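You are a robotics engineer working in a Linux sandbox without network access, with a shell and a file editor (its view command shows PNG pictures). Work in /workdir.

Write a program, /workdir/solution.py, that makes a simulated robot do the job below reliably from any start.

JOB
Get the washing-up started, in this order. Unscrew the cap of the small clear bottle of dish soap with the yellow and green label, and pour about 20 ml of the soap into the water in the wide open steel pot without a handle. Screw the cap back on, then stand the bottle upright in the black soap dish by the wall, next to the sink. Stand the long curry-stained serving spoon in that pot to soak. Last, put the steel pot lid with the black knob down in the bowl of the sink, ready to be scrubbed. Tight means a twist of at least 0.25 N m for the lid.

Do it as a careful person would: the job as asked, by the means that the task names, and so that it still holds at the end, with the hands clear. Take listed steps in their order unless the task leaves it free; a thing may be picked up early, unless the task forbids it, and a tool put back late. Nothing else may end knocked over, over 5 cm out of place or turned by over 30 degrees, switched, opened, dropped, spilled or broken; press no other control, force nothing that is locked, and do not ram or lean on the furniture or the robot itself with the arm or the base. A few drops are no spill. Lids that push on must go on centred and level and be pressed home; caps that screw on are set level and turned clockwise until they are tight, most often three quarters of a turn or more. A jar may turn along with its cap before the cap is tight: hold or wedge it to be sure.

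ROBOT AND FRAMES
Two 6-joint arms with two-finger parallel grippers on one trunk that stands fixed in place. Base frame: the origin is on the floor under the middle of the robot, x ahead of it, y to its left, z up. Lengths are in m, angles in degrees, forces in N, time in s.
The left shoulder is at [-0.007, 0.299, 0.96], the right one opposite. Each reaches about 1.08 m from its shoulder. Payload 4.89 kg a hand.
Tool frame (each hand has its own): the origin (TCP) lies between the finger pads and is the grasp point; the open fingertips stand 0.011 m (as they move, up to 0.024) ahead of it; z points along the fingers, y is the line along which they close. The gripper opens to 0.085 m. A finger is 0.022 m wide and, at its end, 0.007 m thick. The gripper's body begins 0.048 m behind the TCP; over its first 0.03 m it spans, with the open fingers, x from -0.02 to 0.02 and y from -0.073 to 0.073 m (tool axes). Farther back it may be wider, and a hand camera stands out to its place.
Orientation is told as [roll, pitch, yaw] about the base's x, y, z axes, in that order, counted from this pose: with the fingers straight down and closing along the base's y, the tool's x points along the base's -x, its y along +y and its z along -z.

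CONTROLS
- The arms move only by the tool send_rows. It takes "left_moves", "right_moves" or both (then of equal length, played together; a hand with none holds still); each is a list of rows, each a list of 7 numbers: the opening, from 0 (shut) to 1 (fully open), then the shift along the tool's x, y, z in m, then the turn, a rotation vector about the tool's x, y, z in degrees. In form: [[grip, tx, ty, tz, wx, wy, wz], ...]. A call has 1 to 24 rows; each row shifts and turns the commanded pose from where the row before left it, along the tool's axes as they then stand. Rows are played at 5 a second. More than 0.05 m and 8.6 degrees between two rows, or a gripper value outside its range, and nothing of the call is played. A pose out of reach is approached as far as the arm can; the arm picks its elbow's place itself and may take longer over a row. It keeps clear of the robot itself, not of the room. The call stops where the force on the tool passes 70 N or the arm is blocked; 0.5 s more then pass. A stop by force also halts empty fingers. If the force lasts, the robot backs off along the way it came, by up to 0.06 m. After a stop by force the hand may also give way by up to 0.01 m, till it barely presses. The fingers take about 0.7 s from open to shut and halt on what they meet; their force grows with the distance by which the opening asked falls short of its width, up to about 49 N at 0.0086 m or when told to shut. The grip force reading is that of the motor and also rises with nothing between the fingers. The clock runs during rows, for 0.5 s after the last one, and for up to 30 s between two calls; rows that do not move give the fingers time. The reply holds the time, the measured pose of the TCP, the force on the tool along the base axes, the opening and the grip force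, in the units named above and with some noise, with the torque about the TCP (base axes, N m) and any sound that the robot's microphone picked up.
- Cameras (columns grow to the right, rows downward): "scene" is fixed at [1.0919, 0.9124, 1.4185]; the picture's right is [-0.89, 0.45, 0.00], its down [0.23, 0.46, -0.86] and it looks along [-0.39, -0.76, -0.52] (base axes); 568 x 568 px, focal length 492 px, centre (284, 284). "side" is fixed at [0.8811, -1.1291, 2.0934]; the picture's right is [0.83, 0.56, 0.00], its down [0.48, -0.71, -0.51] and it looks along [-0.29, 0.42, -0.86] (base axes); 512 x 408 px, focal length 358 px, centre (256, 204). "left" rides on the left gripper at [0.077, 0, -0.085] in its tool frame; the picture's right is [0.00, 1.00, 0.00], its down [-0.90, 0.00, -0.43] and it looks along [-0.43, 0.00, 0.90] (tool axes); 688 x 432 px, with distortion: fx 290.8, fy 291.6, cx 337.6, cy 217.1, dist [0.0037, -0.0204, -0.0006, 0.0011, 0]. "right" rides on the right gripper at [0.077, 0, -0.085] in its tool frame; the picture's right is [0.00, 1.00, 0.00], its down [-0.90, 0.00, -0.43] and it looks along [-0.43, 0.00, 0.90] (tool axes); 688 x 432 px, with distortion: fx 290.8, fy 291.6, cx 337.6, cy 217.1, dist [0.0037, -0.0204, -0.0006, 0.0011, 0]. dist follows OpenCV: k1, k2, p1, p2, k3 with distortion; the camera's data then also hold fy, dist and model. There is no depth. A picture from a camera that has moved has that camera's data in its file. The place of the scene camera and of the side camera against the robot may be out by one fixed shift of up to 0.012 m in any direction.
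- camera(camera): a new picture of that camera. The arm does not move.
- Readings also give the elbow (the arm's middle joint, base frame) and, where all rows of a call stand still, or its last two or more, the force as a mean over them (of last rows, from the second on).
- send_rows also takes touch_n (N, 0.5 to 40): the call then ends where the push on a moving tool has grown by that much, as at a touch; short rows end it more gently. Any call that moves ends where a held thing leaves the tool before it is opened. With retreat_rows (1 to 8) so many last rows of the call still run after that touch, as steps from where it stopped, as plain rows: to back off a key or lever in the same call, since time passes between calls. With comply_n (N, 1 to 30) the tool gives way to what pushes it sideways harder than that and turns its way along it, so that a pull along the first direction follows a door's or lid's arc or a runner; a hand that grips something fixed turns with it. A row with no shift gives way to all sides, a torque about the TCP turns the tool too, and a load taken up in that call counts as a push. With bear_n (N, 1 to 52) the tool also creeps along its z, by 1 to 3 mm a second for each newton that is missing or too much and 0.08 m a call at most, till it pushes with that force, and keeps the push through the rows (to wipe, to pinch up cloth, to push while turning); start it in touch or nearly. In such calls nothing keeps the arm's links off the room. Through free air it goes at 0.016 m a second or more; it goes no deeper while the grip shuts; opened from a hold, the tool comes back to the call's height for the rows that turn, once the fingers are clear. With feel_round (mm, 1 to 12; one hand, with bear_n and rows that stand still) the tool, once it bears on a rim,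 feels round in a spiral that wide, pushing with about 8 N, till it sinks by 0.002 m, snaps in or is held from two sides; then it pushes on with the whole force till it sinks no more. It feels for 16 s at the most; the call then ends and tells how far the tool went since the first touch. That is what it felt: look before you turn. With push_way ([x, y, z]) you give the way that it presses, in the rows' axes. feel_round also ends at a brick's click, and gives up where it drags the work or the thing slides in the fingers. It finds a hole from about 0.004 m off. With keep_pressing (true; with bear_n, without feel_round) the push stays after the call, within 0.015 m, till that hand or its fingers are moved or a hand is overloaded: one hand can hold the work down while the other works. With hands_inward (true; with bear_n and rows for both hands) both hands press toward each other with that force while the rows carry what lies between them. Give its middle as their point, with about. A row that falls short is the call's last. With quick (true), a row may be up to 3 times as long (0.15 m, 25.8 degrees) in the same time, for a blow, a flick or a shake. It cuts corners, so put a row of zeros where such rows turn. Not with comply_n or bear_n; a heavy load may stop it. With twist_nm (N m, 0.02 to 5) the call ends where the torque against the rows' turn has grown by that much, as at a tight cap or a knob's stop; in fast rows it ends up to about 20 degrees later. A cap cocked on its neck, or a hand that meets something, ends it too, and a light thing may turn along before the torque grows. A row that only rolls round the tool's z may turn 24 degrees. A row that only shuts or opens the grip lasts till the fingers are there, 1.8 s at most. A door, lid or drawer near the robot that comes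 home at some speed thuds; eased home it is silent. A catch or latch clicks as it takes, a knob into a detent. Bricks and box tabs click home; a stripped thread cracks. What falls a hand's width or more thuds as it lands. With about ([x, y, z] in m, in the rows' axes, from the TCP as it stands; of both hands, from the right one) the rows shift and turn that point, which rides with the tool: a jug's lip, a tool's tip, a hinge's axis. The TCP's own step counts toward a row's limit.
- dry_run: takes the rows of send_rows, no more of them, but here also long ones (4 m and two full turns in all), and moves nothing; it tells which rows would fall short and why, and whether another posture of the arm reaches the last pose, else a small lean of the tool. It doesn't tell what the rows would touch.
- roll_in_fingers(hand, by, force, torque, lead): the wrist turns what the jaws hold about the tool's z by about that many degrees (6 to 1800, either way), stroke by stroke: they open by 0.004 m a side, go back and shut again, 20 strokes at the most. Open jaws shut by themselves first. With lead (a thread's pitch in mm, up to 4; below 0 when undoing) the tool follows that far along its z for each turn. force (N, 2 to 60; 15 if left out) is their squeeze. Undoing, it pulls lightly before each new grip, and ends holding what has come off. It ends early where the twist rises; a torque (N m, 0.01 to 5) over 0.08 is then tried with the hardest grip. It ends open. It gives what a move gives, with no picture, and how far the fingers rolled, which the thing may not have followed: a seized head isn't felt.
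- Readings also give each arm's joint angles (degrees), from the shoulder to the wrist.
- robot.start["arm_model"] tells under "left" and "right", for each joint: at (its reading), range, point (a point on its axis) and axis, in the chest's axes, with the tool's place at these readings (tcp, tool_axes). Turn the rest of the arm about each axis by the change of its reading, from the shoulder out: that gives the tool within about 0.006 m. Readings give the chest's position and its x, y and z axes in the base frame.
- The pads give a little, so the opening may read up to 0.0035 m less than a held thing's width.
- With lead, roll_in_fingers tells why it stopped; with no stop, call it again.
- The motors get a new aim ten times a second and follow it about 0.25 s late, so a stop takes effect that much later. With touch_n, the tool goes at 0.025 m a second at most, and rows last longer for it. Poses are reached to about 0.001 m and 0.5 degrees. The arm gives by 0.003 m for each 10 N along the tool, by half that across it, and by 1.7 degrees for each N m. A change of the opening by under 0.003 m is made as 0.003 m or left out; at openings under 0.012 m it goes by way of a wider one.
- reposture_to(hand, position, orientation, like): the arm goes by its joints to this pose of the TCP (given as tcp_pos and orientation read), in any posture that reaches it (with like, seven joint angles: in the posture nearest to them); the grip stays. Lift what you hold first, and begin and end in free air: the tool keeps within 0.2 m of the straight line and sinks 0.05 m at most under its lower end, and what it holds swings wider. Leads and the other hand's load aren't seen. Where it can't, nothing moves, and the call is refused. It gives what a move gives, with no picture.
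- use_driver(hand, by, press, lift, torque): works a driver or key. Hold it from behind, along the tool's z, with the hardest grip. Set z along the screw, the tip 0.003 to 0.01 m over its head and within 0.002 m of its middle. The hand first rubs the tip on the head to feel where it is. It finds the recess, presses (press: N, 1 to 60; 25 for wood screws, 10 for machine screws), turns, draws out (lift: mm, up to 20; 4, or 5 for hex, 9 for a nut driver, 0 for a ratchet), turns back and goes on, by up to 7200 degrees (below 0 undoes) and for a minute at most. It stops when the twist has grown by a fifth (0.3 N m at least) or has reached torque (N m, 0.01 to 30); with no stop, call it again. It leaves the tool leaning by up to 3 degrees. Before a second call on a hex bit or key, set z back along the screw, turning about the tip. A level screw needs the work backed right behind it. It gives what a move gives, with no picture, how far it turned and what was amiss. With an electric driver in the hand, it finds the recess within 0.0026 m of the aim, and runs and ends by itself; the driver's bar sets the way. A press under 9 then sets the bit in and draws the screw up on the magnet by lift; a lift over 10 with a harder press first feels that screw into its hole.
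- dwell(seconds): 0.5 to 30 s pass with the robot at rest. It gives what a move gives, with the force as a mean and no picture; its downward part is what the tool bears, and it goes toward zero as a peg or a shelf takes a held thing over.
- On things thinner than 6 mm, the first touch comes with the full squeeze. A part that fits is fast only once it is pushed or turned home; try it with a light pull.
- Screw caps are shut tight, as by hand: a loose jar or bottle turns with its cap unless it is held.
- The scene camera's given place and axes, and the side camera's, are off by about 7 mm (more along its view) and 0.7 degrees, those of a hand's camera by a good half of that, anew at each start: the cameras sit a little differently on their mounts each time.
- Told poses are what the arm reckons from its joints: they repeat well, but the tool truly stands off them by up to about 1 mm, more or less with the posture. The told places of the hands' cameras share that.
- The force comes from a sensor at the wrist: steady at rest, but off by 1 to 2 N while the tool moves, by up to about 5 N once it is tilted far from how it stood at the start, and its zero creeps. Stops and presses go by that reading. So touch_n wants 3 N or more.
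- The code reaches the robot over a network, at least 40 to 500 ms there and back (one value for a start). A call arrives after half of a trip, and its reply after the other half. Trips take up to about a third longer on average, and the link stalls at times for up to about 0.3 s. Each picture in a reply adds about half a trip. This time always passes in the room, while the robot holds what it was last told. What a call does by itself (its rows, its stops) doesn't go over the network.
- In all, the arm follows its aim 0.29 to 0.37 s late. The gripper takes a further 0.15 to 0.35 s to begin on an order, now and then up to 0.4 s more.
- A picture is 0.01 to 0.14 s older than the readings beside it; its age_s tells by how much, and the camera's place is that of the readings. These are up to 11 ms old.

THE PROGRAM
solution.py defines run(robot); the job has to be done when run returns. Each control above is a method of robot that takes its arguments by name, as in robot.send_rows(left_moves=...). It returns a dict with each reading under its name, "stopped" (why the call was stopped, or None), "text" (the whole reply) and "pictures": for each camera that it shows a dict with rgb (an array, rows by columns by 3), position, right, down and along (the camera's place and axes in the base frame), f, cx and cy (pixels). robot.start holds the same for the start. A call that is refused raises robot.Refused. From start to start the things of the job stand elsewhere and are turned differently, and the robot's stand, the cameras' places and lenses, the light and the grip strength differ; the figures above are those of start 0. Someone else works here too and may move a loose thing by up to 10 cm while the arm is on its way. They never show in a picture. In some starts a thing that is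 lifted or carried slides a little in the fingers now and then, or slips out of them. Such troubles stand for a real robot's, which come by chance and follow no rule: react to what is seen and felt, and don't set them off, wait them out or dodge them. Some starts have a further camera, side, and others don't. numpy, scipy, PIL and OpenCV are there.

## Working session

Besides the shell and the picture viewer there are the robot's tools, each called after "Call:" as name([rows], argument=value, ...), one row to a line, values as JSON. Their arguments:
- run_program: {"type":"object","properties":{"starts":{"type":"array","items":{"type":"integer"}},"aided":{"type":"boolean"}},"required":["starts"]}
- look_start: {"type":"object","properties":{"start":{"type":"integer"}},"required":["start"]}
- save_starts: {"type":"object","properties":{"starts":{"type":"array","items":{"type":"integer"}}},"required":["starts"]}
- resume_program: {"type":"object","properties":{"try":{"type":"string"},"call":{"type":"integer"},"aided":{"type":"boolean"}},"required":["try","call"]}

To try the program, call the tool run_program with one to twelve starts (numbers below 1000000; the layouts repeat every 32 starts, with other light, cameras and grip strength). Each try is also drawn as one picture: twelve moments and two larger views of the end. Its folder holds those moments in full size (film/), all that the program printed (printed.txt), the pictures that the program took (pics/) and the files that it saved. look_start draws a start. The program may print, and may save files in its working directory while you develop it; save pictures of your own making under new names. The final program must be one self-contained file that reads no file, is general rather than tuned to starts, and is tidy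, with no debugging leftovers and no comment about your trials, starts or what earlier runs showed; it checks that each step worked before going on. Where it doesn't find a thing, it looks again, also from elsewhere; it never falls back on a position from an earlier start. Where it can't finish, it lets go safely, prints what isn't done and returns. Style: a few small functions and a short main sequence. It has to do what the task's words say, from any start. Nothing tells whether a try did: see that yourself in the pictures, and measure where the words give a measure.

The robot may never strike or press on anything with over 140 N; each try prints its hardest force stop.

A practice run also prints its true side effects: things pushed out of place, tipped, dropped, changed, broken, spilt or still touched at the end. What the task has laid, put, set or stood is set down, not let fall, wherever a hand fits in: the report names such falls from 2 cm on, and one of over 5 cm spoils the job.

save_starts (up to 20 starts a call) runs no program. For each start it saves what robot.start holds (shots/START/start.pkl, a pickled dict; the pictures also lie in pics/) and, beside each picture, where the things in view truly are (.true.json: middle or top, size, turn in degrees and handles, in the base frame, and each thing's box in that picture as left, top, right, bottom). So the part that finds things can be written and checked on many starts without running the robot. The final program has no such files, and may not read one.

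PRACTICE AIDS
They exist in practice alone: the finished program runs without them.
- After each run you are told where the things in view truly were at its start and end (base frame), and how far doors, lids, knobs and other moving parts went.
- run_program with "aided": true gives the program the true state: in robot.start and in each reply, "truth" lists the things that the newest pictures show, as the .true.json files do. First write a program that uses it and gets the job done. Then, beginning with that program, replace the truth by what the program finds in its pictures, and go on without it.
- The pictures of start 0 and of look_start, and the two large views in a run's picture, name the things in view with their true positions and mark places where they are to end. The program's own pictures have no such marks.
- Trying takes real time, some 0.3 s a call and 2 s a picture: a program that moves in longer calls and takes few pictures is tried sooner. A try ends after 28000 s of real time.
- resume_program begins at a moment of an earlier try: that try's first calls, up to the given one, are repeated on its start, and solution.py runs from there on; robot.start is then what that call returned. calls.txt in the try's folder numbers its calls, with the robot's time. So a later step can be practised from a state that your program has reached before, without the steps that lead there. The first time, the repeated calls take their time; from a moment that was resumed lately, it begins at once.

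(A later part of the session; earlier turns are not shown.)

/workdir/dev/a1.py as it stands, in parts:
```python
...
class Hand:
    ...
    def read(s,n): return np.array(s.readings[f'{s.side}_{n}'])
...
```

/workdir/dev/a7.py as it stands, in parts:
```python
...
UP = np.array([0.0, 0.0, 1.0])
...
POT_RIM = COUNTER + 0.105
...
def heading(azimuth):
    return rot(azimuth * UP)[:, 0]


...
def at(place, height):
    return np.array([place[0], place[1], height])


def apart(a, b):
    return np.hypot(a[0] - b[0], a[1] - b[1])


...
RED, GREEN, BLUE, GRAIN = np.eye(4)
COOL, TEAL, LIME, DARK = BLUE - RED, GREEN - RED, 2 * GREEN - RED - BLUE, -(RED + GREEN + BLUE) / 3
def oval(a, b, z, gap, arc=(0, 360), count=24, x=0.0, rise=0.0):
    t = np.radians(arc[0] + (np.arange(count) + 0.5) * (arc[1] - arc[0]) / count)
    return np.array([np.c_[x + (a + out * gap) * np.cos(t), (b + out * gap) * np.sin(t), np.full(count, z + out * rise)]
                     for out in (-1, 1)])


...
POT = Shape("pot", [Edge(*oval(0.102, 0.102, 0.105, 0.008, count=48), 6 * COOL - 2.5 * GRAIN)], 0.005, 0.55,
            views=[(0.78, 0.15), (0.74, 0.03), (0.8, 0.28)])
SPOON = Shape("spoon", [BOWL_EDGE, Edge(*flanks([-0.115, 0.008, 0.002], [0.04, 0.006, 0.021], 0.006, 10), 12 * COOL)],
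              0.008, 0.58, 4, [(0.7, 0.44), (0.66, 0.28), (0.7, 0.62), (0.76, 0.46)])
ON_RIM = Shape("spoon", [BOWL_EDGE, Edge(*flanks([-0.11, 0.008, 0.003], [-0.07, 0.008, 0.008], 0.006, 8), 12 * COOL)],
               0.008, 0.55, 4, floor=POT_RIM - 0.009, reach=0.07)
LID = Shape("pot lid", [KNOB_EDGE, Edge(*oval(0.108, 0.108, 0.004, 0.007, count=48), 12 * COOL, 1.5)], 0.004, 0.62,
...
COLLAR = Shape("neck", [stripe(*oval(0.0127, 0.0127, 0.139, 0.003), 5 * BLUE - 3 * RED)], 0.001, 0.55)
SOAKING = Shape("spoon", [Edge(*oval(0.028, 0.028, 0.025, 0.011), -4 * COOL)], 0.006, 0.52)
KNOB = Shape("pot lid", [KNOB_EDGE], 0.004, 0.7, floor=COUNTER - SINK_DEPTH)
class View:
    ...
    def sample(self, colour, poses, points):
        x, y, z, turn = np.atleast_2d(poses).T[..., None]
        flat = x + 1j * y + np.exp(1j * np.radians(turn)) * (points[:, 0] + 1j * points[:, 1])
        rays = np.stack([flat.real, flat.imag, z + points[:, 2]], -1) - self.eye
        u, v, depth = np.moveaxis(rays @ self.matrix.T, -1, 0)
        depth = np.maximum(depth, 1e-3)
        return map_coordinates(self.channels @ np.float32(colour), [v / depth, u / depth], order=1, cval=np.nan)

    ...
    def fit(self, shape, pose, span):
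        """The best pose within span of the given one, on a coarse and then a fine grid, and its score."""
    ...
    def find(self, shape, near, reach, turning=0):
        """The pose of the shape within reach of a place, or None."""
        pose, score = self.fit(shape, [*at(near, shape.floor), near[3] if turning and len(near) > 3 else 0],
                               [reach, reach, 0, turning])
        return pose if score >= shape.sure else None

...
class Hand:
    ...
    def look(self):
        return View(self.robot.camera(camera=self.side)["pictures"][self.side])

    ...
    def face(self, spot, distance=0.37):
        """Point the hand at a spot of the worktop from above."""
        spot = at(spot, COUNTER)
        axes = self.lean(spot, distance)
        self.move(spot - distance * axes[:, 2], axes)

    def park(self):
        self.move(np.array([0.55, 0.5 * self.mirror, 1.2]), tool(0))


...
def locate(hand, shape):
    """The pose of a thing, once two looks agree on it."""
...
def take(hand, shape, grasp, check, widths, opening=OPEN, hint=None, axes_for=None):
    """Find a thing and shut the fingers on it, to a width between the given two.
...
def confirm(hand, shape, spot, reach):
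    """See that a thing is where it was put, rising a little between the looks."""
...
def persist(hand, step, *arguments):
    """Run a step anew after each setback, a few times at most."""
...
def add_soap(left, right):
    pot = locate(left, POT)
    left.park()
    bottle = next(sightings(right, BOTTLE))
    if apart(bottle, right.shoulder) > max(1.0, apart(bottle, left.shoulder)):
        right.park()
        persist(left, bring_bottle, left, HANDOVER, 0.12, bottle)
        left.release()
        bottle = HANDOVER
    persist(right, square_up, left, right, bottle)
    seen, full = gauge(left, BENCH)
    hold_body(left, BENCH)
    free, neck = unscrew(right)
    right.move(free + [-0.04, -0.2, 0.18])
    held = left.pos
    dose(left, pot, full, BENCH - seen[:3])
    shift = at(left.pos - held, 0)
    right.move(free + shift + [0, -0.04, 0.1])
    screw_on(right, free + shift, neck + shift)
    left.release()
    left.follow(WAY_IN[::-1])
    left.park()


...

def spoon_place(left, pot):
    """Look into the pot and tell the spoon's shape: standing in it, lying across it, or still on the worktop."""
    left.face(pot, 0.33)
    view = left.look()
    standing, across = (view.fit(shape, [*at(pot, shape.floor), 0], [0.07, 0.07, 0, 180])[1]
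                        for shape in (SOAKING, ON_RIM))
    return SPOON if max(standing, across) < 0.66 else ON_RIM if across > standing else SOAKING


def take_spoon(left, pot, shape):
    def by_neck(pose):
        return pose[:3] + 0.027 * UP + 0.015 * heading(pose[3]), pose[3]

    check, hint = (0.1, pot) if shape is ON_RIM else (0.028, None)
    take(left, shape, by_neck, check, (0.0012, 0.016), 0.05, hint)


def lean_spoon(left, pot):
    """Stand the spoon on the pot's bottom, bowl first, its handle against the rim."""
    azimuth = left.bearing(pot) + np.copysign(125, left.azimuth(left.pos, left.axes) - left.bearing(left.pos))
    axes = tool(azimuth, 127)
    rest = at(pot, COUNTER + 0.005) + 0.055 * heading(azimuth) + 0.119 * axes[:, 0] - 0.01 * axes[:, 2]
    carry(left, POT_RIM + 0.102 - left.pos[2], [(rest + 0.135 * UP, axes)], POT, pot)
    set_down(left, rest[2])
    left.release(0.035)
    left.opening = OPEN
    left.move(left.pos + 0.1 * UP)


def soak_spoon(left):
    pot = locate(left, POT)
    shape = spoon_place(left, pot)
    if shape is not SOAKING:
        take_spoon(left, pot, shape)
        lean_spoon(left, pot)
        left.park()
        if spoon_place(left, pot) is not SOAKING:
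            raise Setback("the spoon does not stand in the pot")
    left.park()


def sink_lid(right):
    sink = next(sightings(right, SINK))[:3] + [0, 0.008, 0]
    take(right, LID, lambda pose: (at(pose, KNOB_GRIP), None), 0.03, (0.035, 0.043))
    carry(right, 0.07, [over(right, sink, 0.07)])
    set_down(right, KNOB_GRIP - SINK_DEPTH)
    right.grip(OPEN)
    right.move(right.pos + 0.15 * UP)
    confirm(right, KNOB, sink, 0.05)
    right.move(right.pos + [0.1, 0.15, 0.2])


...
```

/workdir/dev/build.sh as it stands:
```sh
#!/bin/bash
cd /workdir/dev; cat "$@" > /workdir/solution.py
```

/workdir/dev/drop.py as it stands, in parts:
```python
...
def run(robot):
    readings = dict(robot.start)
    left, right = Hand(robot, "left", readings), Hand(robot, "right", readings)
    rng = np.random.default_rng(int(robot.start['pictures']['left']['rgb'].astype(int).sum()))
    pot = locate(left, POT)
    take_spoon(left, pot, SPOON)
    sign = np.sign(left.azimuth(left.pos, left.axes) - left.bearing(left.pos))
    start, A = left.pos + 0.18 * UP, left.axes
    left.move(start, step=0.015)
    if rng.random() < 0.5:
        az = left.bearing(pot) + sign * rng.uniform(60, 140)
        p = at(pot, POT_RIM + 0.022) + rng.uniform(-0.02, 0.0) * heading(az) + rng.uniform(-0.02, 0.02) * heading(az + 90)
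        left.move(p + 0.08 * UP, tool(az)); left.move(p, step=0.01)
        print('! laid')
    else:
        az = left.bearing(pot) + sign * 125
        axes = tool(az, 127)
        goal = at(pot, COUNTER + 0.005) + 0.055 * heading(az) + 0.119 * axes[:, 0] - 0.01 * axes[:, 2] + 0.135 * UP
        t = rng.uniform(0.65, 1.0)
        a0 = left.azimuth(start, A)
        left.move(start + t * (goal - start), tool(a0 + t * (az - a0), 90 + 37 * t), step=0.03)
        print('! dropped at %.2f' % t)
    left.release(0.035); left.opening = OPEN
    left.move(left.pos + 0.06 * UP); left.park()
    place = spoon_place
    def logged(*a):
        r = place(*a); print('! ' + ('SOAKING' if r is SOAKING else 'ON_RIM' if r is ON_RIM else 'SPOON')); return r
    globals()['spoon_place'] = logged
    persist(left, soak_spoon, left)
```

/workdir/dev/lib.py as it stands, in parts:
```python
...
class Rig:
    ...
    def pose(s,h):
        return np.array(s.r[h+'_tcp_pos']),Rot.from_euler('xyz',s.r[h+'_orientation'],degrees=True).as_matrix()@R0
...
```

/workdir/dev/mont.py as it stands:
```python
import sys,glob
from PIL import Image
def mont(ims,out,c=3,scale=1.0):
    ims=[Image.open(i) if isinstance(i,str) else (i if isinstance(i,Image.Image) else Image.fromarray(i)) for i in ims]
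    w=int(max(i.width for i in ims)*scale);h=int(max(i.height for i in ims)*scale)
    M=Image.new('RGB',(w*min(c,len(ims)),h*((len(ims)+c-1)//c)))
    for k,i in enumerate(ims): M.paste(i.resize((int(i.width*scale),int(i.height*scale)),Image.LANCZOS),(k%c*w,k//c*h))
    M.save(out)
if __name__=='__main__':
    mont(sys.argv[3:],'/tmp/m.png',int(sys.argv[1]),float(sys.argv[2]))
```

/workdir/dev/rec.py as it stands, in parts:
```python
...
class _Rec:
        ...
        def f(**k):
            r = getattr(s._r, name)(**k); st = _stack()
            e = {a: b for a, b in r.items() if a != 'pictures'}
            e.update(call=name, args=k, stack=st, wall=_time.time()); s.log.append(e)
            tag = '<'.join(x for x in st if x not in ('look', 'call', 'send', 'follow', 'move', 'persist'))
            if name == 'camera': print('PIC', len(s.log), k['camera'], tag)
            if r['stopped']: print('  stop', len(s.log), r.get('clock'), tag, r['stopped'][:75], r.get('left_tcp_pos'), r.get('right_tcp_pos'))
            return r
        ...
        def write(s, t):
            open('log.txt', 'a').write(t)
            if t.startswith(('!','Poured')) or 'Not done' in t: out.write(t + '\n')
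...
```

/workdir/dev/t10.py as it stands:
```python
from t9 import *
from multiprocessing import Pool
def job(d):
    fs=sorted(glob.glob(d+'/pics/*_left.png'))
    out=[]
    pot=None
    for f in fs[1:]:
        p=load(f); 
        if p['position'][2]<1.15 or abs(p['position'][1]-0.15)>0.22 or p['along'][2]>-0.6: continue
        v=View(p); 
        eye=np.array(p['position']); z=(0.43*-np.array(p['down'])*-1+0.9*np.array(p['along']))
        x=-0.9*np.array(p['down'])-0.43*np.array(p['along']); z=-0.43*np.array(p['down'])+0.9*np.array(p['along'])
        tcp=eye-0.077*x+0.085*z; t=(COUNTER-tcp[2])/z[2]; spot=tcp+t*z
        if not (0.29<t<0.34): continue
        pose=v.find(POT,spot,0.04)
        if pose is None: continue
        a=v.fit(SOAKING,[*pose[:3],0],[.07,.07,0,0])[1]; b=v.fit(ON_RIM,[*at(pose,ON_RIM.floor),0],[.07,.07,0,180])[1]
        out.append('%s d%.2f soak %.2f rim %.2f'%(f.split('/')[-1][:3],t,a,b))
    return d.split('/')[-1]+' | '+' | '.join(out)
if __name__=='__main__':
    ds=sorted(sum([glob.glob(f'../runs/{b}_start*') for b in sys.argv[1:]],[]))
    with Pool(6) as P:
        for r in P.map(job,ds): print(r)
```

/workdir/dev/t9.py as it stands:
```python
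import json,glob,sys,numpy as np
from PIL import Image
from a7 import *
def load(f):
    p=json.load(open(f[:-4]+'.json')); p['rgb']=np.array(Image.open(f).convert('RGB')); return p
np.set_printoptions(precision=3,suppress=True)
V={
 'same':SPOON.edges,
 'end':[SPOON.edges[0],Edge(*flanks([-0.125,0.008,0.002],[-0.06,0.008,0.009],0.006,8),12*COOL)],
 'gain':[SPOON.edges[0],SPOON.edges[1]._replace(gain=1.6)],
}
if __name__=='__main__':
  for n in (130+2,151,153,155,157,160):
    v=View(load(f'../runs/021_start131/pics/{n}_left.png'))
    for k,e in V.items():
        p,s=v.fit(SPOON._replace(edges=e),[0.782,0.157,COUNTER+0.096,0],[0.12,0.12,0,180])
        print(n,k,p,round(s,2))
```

```bash
cd /workdir; cp dev/final_a6.py solution.py; for s in 3 13 15 18 20 23 25 26; do echo "== $s"; sed -n '/! \(laid\|dropped\)/,$p' runs/026_start$s/log.txt | grep -v '^PIC' | grep -v 'fit pot' | cut -c1-70 | grep -v '^  stop' | head -8; done; python3 - <<'E'
import glob,sys
sys.path.insert(0,'dev')
from mont import mont
import re
fs=[]
for s in (3,13,15,18,20,23,25,26):
    L=sorted(glob.glob(f'runs/026_start{s}/pics/*_left.png'))
    t=open(f'runs/026_start{s}/log.txt').read()
    head=re.split(r'! (?:laid|dropped)',t)[0]
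    n=len(re.findall(r'^PIC',head,flags=re.M))
    k=n+3
    if s==26: k=len(L)-1
    fs.append(L[min(k,len(L)-1)])
print(fs)
from PIL import Image
mont([Image.open(f).crop((130,0,560,330)) for f in fs],'/tmp/m.png',4,0.85)
E
```

```text
== 3
! dropped at 0.75
  fit spoon [  0.7411   0.1573   0.85   -13.5617] 0.82 
  fit spoon [   0.8355    0.1684    0.946  -174.2436] 0.51 LOW
! SOAKING
== 13
! laid
  fit spoon [  0.7716   0.0419   0.85   -46.9493] 0.68 
  fit spoon [   0.8041    0.1379    0.946  -132.5056] 0.57 
! SOAKING
== 15
! dropped at 0.67
  fit spoon [0.8023 0.1033 0.85   5.9944] 0.24 LOW
  fit spoon [ 0.7923  0.1104  0.946  69.0256] 0.37 LOW
! SPOON
  fit spoon [ 0.9009  0.415   0.85   -1.772 ] 0.44 LOW
  fit spoon [  0.7779   0.1283   0.85   108.0272] 0.56 LOW
  fit spoon [ 0.8984  0.4234  0.85   -1.2596] 0.45 LOW
  fit spoon [ 0.9368  0.381   0.85   -5.4893] 0.47 LOW
== 18
! laid
  fit spoon [ 0.7303  0.3006  0.85   33.6516] 0.76 
  fit spoon [ 0.7382  0.2117  0.946  96.9322] 0.81 
! ON_RIM
  fit spoon [ 0.7383  0.214   0.946  96.8638] 0.8 
  fit spoon [ 0.7375  0.2135  0.946  97.6196] 0.87 
  fit spoon [ 0.7361  0.214   0.946  97.5213] 0.79 
  fit spoon [ 0.705   0.2617  0.85   14.4232] 0.93 
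== 20
! laid
  fit spoon [  0.7081   0.0205   0.85   -55.4565] 0.61 
  fit spoon [   0.7257    0.1191    0.946  -119.8603] 0.76 
! ON_RIM
  fit spoon [   0.7258    0.1208    0.946  -118.7463] 0.67 
  fit spoon [   0.7233    0.1139    0.946  -121.7115] 0.69 
  fit spoon [   0.7189    0.1124    0.946  -120.6917] 0.63 
  fit spoon [  0.7039   0.0602   0.85   -37.3467] 0.88 
== 23
! dropped at 0.90
  fit spoon [  0.6937   0.0645   0.85   -11.8113] 0.92 
  fit spoon [   0.7539    0.1057    0.946  -150.6395] 0.67 
! SOAKING
== 25
! dropped at 0.91
  fit spoon [  0.7278   0.0934   0.85   -17.731 ] 0.91 
  fit spoon [  0.777    0.0438   0.946  137.7303] 0.64 
! SOAKING
== 26
! dropped at 0.87
  fit spoon [ 0.8527  0.1402  0.85   -8.1945] 0.83 
  fit spoon [  0.8785   0.0673   0.946  127.7416] 0.57 
! SOAKING
['runs/026_start3/pics/030_left.png', 'runs/026_start13/pics/032_left.png', 'runs/026_start15/pics/031_left.png', 'runs/026_start18/pics/031_left.png', 'runs/026_start20/pics/032_left.png', 'runs/026_start23/pics/030_left.png', 'runs/026_start25/pics/031_left.png', 'runs/026_start26/pics/044_left.png']
```

View /tmp/m.png

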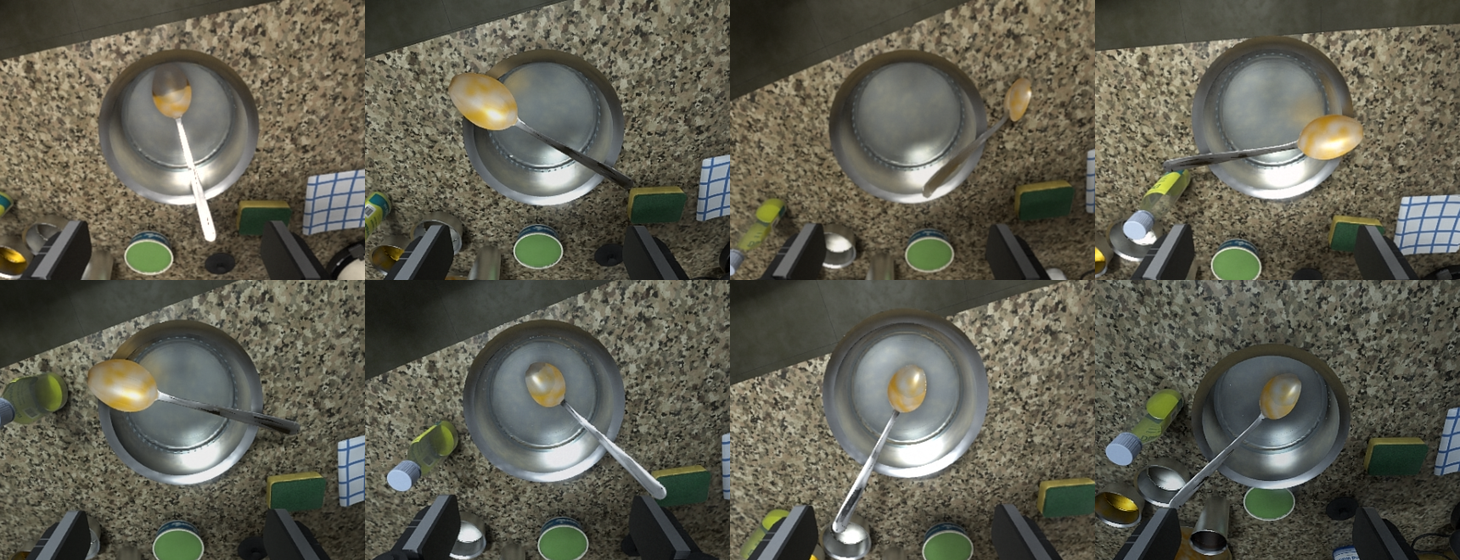

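```bash
cd /workdir/dev; python3 - <<'E'
s=open('t10.py').read()
a=s.index("        a=v.fit(SOAKING"); b=s.index("    return d.split")
s=s[:a]+'''        p,a=v.fit(SOAKING,[*pose[:3],0],[.08,.08,0,0])
        if a>0.4: out.append('%s %.2f@%.3f'%(f.split('/')[-1][:3],a,apart(p,pose)))
        else: out.append('%.2f'%a)
'''+s[b:]
open('t11.py','w').write(s)
E
python3 t11.py 013 018 019 021 025 026
```

```text
013_start32 | 0.34 | 0.28 | 151 0.89@0.025
013_start35 | 0.31 | 0.34 | 161 0.88@0.008
013_start36 | 0.26 | 0.25 | 157 0.89@0.028
013_start37 | 0.36
013_start38 | 0.36 | 0.35 | 152 0.87@0.020
013_start40 | 0.33 | 0.35 | 159 0.89@0.014
013_start48 | 0.28 | 0.28 | 154 0.90@0.024
013_start50 | 0.29 | 0.31 | 157 0.90@0.026
013_start52 | 0.33 | 0.33 | 157 0.86@0.018
013_start55 | 0.36 | 0.35 | 163 0.87@0.020
013_start56 | 0.37 | 0.37 | 160 1.00@0.067
013_start58 | 0.36 | 0.35 | 173 0.83@0.015
018_start101 | 0.34 | 0.28 | 195 0.90@0.023
018_start105 | 0.35 | 0.32 | 152 0.87@0.011
018_start107 | 0.35 | 0.33 | 155 0.86@0.021
018_start108 | 0.33 | 0.34 | 159 0.90@0.013
018_start110 | 0.34 | 0.30 | 154 0.86@0.030
018_start113 | 0.25 | 0.32 | 157 0.89@0.025
018_start115 | 004 0.41@0.102 | 0.33 | 152 0.86@0.018
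018_start117 | 0.29 | 0.29 | 171 0.88@0.024
018_start118 | 0.28 | 0.29 | 155 0.89@0.023
018_start120 | 0.39 | 0.34 | 0.37 | 177 0.89@0.015
018_start126 | 0.34 | 0.33 | 156 0.86@0.020
018_start127 | 0.30 | 0.33 | 158 0.89@0.026
019_start128 | 0.32 | 0.32 | 153 0.89@0.027
019_start129 | 0.26 | 0.26 | 156 0.90@0.026
019_start130 | 0.30 | 0.28 | 157 0.90@0.013
019_start131 | 0.32 | 0.33
019_start132 | 0.24 | 0.31 | 185 0.89@0.016
019_start134 | 0.40 | 0.38 | 153 0.88@0.021
019_start135 | 0.37 | 0.39 | 172 0.83@0.023
019_start136 | 0.33 | 0.36 | 158 0.89@0.028
019_start138 | 0.30 | 0.30 | 154 0.89@0.016
019_start141 | 0.39 | 0.37 | 156 0.87@0.027
019_start143 | 0.29 | 0.27 | 155 0.88@0.015
019_start144 | 0.27 | 0.27 | 156 0.89@0.022
021_start131 | 0.33 | 153 0.66@0.051
025_start131 | 155 0.82@0.018 | 228 0.79@0.014
026_start13 | 0.38 | 030 0.68@0.076 | 032 0.63@0.105
026_start15 | 0.30 | 0.30 | 0.37
026_start18 | 0.28 | 029 0.67@0.063 | 031 0.76@0.057 | 058 0.93@0.027
026_start20 | 0.31 | 030 0.83@0.098 | 032 0.81@0.098 | 062 0.88@0.034
026_start23 | 0.34 | 028 0.91@0.024 | 030 0.92@0.023
026_start25 | 0.32 | 028 0.90@0.016 | 031 0.91@0.016
026_start26 | 005 0.40@0.105 | 041 0.82@0.010 | 044 0.83@0.011
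026_start3 | 0.32 | 027 0.81@0.039 | 030 0.82@0.034
```

```bash
cd /workdir/dev; python3 - <<'E'
s=open('a7.py').read()
def rep(a,b):
    global s
    assert s.count(a)==1,(a,s.count(a))
    s=s.replace(a,b)
rep("0.008, 0.55, 4, floor=POT_RIM - 0.009, reach=0.07)","0.008, 0.5, 4, floor=POT_RIM - 0.009, reach=0.07)")
rep("-4 * COOL)], 0.006, 0.52)","-4 * COOL)], 0.006, 0.52, reach=0.03)")
old=s[s.index('def spoon_place('):s.index('def take_spoon(')]
rep(old,'''def spoon_place(left, pot):
    """Look into the pot and tell which shape the spoon has: standing in it, lying across it, or on the worktop."""
    def score(shape):
        return view.fit(shape, [*at(pot, shape.floor), 0], [shape.reach, shape.reach, 0, 180])[1]

    left.face(pot, 0.33)
    view = left.look()
    return SPOON if view.find(SOAKING, pot, 0.08) is None else max(SOAKING, ON_RIM, key=score)


''')
open('a7.py','w').write(s)
s=open('t10.py').read()
a=s.index("        a=v.fit(SOAKING"); b=s.index("    return d.split")
s=s[:a]+'''        if v.find(SOAKING,pose,.08) is None: out.append('-'); continue
        a,b=[v.fit(h,[*at(pose,h.floor),0],[h.reach,h.reach,0,180])[1] for h in (SOAKING,ON_RIM)]
        out.append('%s %.2f/%.2f'%('S' if a>b else 'RIM',a,b))
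'''+s[b:]
open('t11.py','w').write(s)
E
python3 t11.py 012 013 018 019 021 025 026 | sed 's/_start/:/; s/ | / /g' | paste - - - | column -t -s $'\t'
```

```text
bash: column: command not found
```

```bash
cd /workdir/dev; python3 t11.py 012 013 018 019 021 025 026 | sed 's/_start/:/; s/ | / /g' | paste - - - -
```

```text
012:1 - - S 0.91/0.63	012:10 - - S 0.90/0.62	012:13 - - S 0.88/0.51	012:15 - - S 0.90/0.59
012:2 - - S 0.78/0.66	012:24 -	012:25 - - S 0.91/0.60	012:27 - - S 0.90/0.59
012:28 - - S 0.89/0.55	012:29 - - S 0.92/0.62	012:31 - - RIM 0.60/0.72	012:7 - - - S 0.77/0.61
013:32 - - S 0.89/0.64	013:35 - - S 0.88/0.66	013:36 - - S 0.89/0.62	013:37 -
013:38 - - S 0.87/0.57	013:40 - - S 0.89/0.54	013:48 - - S 0.90/0.64	013:50 - - S 0.90/0.61
013:52 - - S 0.86/0.65	013:55 - - S 0.87/0.62	013:56 - - RIM 0.84/0.85	013:58 - - S 0.83/0.55
018:101 - - S 0.90/0.61	018:105 - - S 0.87/0.60	018:107 - - S 0.86/0.61	018:108 - - S 0.90/0.61
018:110 - - S 0.86/0.57	018:113 - - S 0.89/0.61	018:115 - - S 0.86/0.60	018:117 - - S 0.88/0.58
018:118 - - S 0.89/0.60	018:120 - - - S 0.89/0.55	018:126 - - S 0.86/0.63	018:127 - - S 0.89/0.63
019:128 - - S 0.89/0.63	019:129 - - S 0.90/0.65	019:130 - - S 0.90/0.64	019:131 - -
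019:132 - - S 0.89/0.62	019:134 - - S 0.88/0.56	019:135 - - S 0.83/0.58	019:136 - - S 0.89/0.59
019:138 - - S 0.89/0.62	019:141 - - S 0.87/0.56	019:143 - - S 0.88/0.59	019:144 - - S 0.89/0.61
021:131 - RIM 0.45/0.86	025:131 S 0.82/0.70 S 0.79/0.65	026:13 - RIM 0.10/0.58 RIM 0.13/0.56	026:15 - - -
026:18 - RIM 0.30/0.84 RIM 0.21/0.81 S 0.93/0.64	026:20 - RIM 0.49/0.78 RIM 0.46/0.76 S 0.88/0.55	026:23 - S 0.91/0.63 S 0.92/0.67	026:25 - S 0.90/0.62 S 0.91/0.64
026:26 - S 0.82/0.54 S 0.83/0.57	026:3 - S 0.80/0.50 S 0.82/0.51		
```

```bash
cd /workdir/dev; python3 - <<'E'
import glob,pickle
from mont import mont
from PIL import Image
fs=[]
for d in ('012_start31','013_start56','012_start2','012_start7'):
    f=sorted(glob.glob(f'../runs/{d}/pics/*_left.png'))[-1]; fs.append(Image.open(f).crop((130,0,560,330)))
    L=pickle.load(open(f'../runs/{d}/log.pkl','rb'))
    T=[t for e in L for t in e.get('truth',[]) if t['name']=='serving spoon' and 'centre' in t]
    print(d,T[-1]['centre'],T[-1].get('tilt'),[t['centre'] for e in L for t in e.get('truth',[]) if t['name']=='rice pot' and 'centre' in t][-1])
mont(fs,'/tmp/m.png',4,0.85)
E
```

```text
012_start31 [0.765, 0.102, 0.929] 35 [0.745, 0.154, 0.902]
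013_start56 [0.842, 0.22, 0.923] 32 [0.819, 0.19, 0.902]
012_start2 [0.807, 0.215, 0.927] 34 [0.781, 0.256, 0.902]
012_start7 [0.876, 0.058, 0.93] 36 [0.853, 0.11, 0.902]
```

View /tmp/m.png

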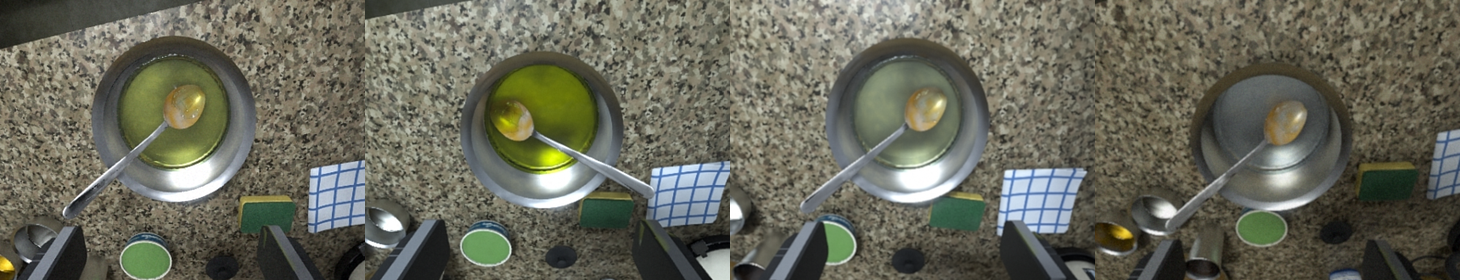

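```bash
cd /workdir/dev; python3 - <<'E'
s=open('t10.py').read()
a=s.index("        a=v.fit(SOAKING"); b=s.index("    return d.split")
s=s[:a]+'''        pts=oval(.06,.06,.01,0)[0]
        out.append('%.2f'%np.nanmedian(v.sample(GREEN-BLUE,pose,pts)))
'''+s[b:]
open('t12.py','w').write(s)
E
python3 t12.py 012 013 018 019 021 025 | sed 's/_start/:/; s/ | / /g' | paste - - - - -; python3 - <<'E'
import glob,sys
sys.path.insert(0,'/workdir/dev')
from mont import mont
from PIL import Image
L=sorted(glob.glob('/workdir/runs/013_start56/pics/*_left.png')); print([f[-12:-9] for f in L])
mont([L[2]]+L[-7:-4]+L[-2:],'/tmp/m.png',3,0.6)
E
grep -n "level\|Poured" ../runs/013_start56/log.txt ../runs/012_start31/log.txt
```

```text
012:1 0.01 0.01 0.00	012:10 0.04 0.03 0.03	012:13 0.01 0.01 0.01	012:15 0.06 0.05 0.05	012:2 -0.04 -0.04 0.19
012:24 -0.03	012:25 -0.00 -0.01 -0.00	012:27 0.03 0.02 0.03	012:28 -0.04 -0.05 -0.05	012:29 -0.00 -0.01 0.00
012:31 -0.01 -0.03 0.56	012:7 0.03 0.03 0.03 0.02	013:32 -0.03 -0.04 -0.04	013:35 -0.02 -0.03 -0.03	013:36 0.02 0.01 0.02
013:37 -0.05	013:38 -0.02 -0.02 -0.02	013:40 -0.02 -0.03 -0.03	013:48 -0.03 -0.03 -0.04	013:50 0.01 0.01 0.01
013:52 0.04 0.04 0.03	013:55 0.06 0.05 0.05	013:56 -0.03 -0.04 1.36	013:58 -0.03 -0.04 -0.04	018:101 -0.05 -0.05 -0.05
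018:105 -0.07 -0.06 -0.07	018:107 0.00 0.00 0.00	018:108 -0.01 -0.02 -0.02	018:110 0.05 0.04 0.10	018:113 -0.03 -0.04 -0.03
018:115 0.01 0.00 0.00	018:117 -0.02 -0.02 -0.02	018:118 -0.01 -0.01 -0.02	018:120 -0.04 -0.04 -0.04 -0.04	018:126 -0.03 -0.04 -0.03
018:127 -0.05 -0.06 -0.05	019:128 -0.04 -0.04 -0.04	019:129 -0.02 -0.02 -0.02	019:130 0.03 0.02 0.02	019:131 -0.04 -0.04
019:132 0.06 0.05 0.05	019:134 -0.04 -0.04 -0.04	019:135 -0.01 -0.01 0.04	019:136 -0.02 -0.03 -0.02	019:138 -0.02 -0.02 0.03
019:141 0.03 0.03 0.03	019:143 -0.04 -0.05 -0.05	019:144 -0.02 -0.02 -0.02	021:131 -0.04 -0.03	025:131 0.16 0.15
['000', '002', '004', '038', '044', '046', '051', '066', '082', '135', '137', '139', '142', '144', '150', '160']
../runs/013_start56/log.txt:28:  level 35.5
../runs/013_start56/log.txt:40:  level 15.4
../runs/013_start56/log.txt:41:Poured 20 ml of soap.
../runs/012_start31/log.txt:28:  level 40.9
../runs/012_start31/log.txt:40:  level 23.1
../runs/012_start31/log.txt:49:  level 18.9
../runs/012_start31/log.txt:50:Poured 22 ml of soap.
```

View /tmp/m.png

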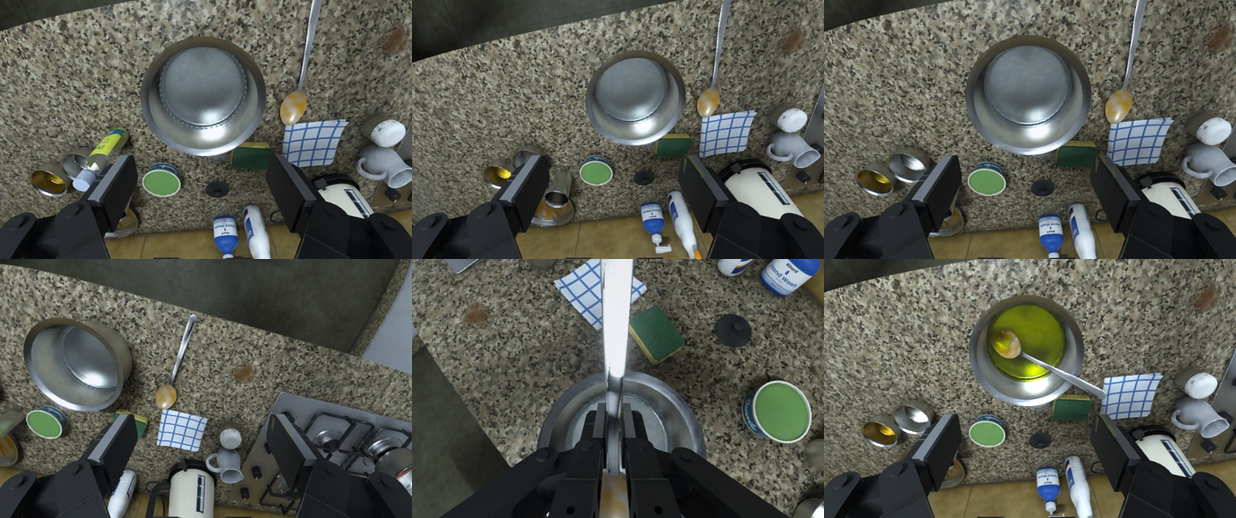

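```bash
cd /workdir/dev; python3 - <<'E'
s=open('a7.py').read()
def rep(a,b):
    global s
    assert s.count(a)==1,(a,s.count(a))
    s=s.replace(a,b)
rep("-4 * COOL)], 0.006, 0.52, reach=0.03)","-4 * COOL)], 0.006, 0.52)")
old=s[s.index('def spoon_place('):s.index('def lean_spoon(')]
rep(old,'''def take_spoon(left, pot, across):
    """Grip the spoon by its neck, where it lies across the pot's rim or else on the worktop."""
    def by_neck(pose):
        return pose[:3] + 0.027 * UP + 0.015 * heading(pose[3]), pose[3]

    shape, check, hint = (ON_RIM, 0.1, pot) if across else (SPOON, 0.028, None)
    take(left, shape, by_neck, check, (0.0012, 0.016), 0.05, hint)


''')
old=s[s.index('def soak_spoon('):s.index('def sink_lid(')]
rep(old,'''def soak_spoon(left):
    """The spoon's bowl shows in the middle of the pot if it stands there, and off to a side if it lies on the rim."""
    pot = locate(left, POT)
    view = left.look()
    if view.find(SOAKING, pot, 0.03) is None:
        take_spoon(left, pot, view.find(SOAKING, pot, 0.08) is not None)
        lean_spoon(left, pot)
        left.park()
        left.face(pot, 0.33)
        confirm(left, SOAKING, pot, 0.07)
    left.park()


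''')
open('a7.py','w').write(s)
s=open('drop.py').read()
s=s.replace("take_spoon(left, pot, SPOON)","take_spoon(left, pot, False)")
a=s.index("    place = spoon_place"); b=s.index("    persist(left")
s=s[:a]+'''    inner = take_spoon
    def logged(*a):
        print('! take across=%s' % a[2]); return inner(*a)
    globals()['take_spoon'] = logged
'''+s[b:]
s=s.replace("rng.random() < 0.5","rng.random() < 0.7")
open('drop.py','w').write(s)
E
./build.sh a7.py drop.py rec.py; awk 'length>120' a7.py; diff a6.py a7.py | head -150
```

```text
20d19
< SPOON_GRIP = COUNTER + 0.027
83c82
< Shape = namedtuple("Shape", "name edges step sure turn_step views", defaults=[0, ()])
---
> Shape = namedtuple("Shape", "name edges step sure turn_step views floor reach", defaults=[0, [], COUNTER, 0.21])
119a119
> BOWL_EDGE = Edge(*oval(0.04, 0.028, 0.018, 0.006, count=16, x=0.095), -4 * COOL - DARK)
134,135c134
< SPOON = Shape("spoon", [Edge(*oval(0.04, 0.028, 0.018, 0.006, count=16, x=0.095), -4 * COOL - DARK),
<                         Edge(*flanks([-0.115, 0.008, 0.002], [0.04, 0.006, 0.021], 0.006, 10), 12 * COOL)],
---
> SPOON = Shape("spoon", [BOWL_EDGE, Edge(*flanks([-0.115, 0.008, 0.002], [0.04, 0.006, 0.021], 0.006, 10), 12 * COOL)],
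136a136,137
> ON_RIM = Shape("spoon", [BOWL_EDGE, Edge(*flanks([-0.11, 0.008, 0.003], [-0.07, 0.008, 0.008], 0.006, 8), 12 * COOL)],
>                0.008, 0.5, 4, floor=POT_RIM - 0.009, reach=0.07)
142c143
<              [(0.16, -0.93), (0.25, -0.93), (0.16, -0.85)])
---
>              [(0.16, -0.93), (0.25, -0.93), (0.16, -0.85)], reach=0.27)
150c151
< KNOB = Shape("pot lid", [KNOB_EDGE], 0.004, 0.7)
---
> KNOB = Shape("pot lid", [KNOB_EDGE], 0.004, 0.7, floor=COUNTER - SINK_DEPTH)
196c197
<     def find(self, shape, near, reach, turning=0, floor=COUNTER):
---
>     def find(self, shape, near, reach, turning=0):
198c199
<         pose, score = self.fit(shape, [*at(near, floor), near[3] if turning and len(near) > 3 else 0],
---
>         pose, score = self.fit(shape, [*at(near, shape.floor), near[3] if turning and len(near) > 3 else 0],
292,295c293,297
<         """Sink at most to that height. True if something bears the hand's load, felt twice at the same place."""
<         felt = np.inf
<         while self.move(at(self.pos, height), step=step, touch_n=3):
<             if felt - self.pos[2] < 0.002:
---
>         """Sink at most to that height. True if something bears the hand's load, felt three times at one place."""
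>         felt = [np.inf] * 2
>         while self.pos[2] > height + 0.003 and self.move(at(self.pos, height), step=step, touch_n=3):
>             felt.append(self.pos[2])
>             if felt[-3] - felt[-1] < 0.002:
297d298
<             felt = self.pos[2]
349,350c350,351
<         reach, turning = 0.27 if shape is SINK else 0.21, 180 if shape is SPOON or shape is FALLEN else 0
<         pose = hand.look().find(shape, spot[:2], reach, turning)
---
>         turning = 180 if any(shape is loose for loose in (FALLEN, SPOON, ON_RIM)) else 0
>         pose = hand.look().find(shape, spot[:2], shape.reach, turning)
419c420
<     if not hand.lower(height - 0.014):
---
>     if not hand.lower(height - 0.017):
423c424
< def confirm(hand, shape, spot, reach, floor=COUNTER):
---
> def confirm(hand, shape, spot, reach):
426c427
<         if hand.look().find(shape, spot, reach, floor=floor) is not None:
---
>         if hand.look().find(shape, spot, reach) is not None:
536c537,538
<     if left.move(at(bottle, COUNTER + 0.085), step=0.005, touch_n=5) or not 0.038 < left.grip(0.03) < 0.047:
---
>     blocked = all(left.move(at(bottle, COUNTER + 0.085), step=0.005, touch_n=5) for _ in range(3))
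>     if blocked or not 0.038 < left.grip(0.03) < 0.047:
664,667c666,676
< def soak_spoon(left):
<     pot = locate(left, POT)
<     take(left, SPOON, lambda pose: (at(pose, SPOON_GRIP) + 0.015 * heading(pose[3]), pose[3]), 0.028, (0.0012, 0.016),
<          opening=0.05)
---
> def take_spoon(left, pot, across):
>     """Grip the spoon by its neck, where it lies across the pot's rim or else on the worktop."""
>     def by_neck(pose):
>         return pose[:3] + 0.027 * UP + 0.015 * heading(pose[3]), pose[3]
> 
>     shape, check, hint = (ON_RIM, 0.1, pot) if across else (SPOON, 0.028, None)
>     take(left, shape, by_neck, check, (0.0012, 0.016), 0.05, hint)
> 
> 
> def lean_spoon(left, pot):
>     """Stand the spoon on the pot's bottom, bowl first, its handle against the rim."""
671c680
<     carry(left, 0.18, [(rest + 0.135 * UP, axes)], POT, pot)
---
>     carry(left, POT_RIM + 0.102 - left.pos[2], [(rest + 0.135 * UP, axes)], POT, pot)
676,678c685,696
<     left.park()
<     left.face(pot, 0.33)
<     confirm(left, SOAKING, pot, 0.07)
---
> 
> 
> def soak_spoon(left):
>     """The spoon's bowl shows in the middle of the pot if it stands there, and off to a side if it lies on the rim."""
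>     pot = locate(left, POT)
>     view = left.look()
>     if view.find(SOAKING, pot, 0.03) is None:
>         take_spoon(left, pot, view.find(SOAKING, pot, 0.08) is not None)
>         lean_spoon(left, pot)
>         left.park()
>         left.face(pot, 0.33)
>         confirm(left, SOAKING, pot, 0.07)
689c707
<     confirm(right, KNOB, sink, 0.05, COUNTER - SINK_DEPTH)
---
>     confirm(right, KNOB, sink, 0.05)
```

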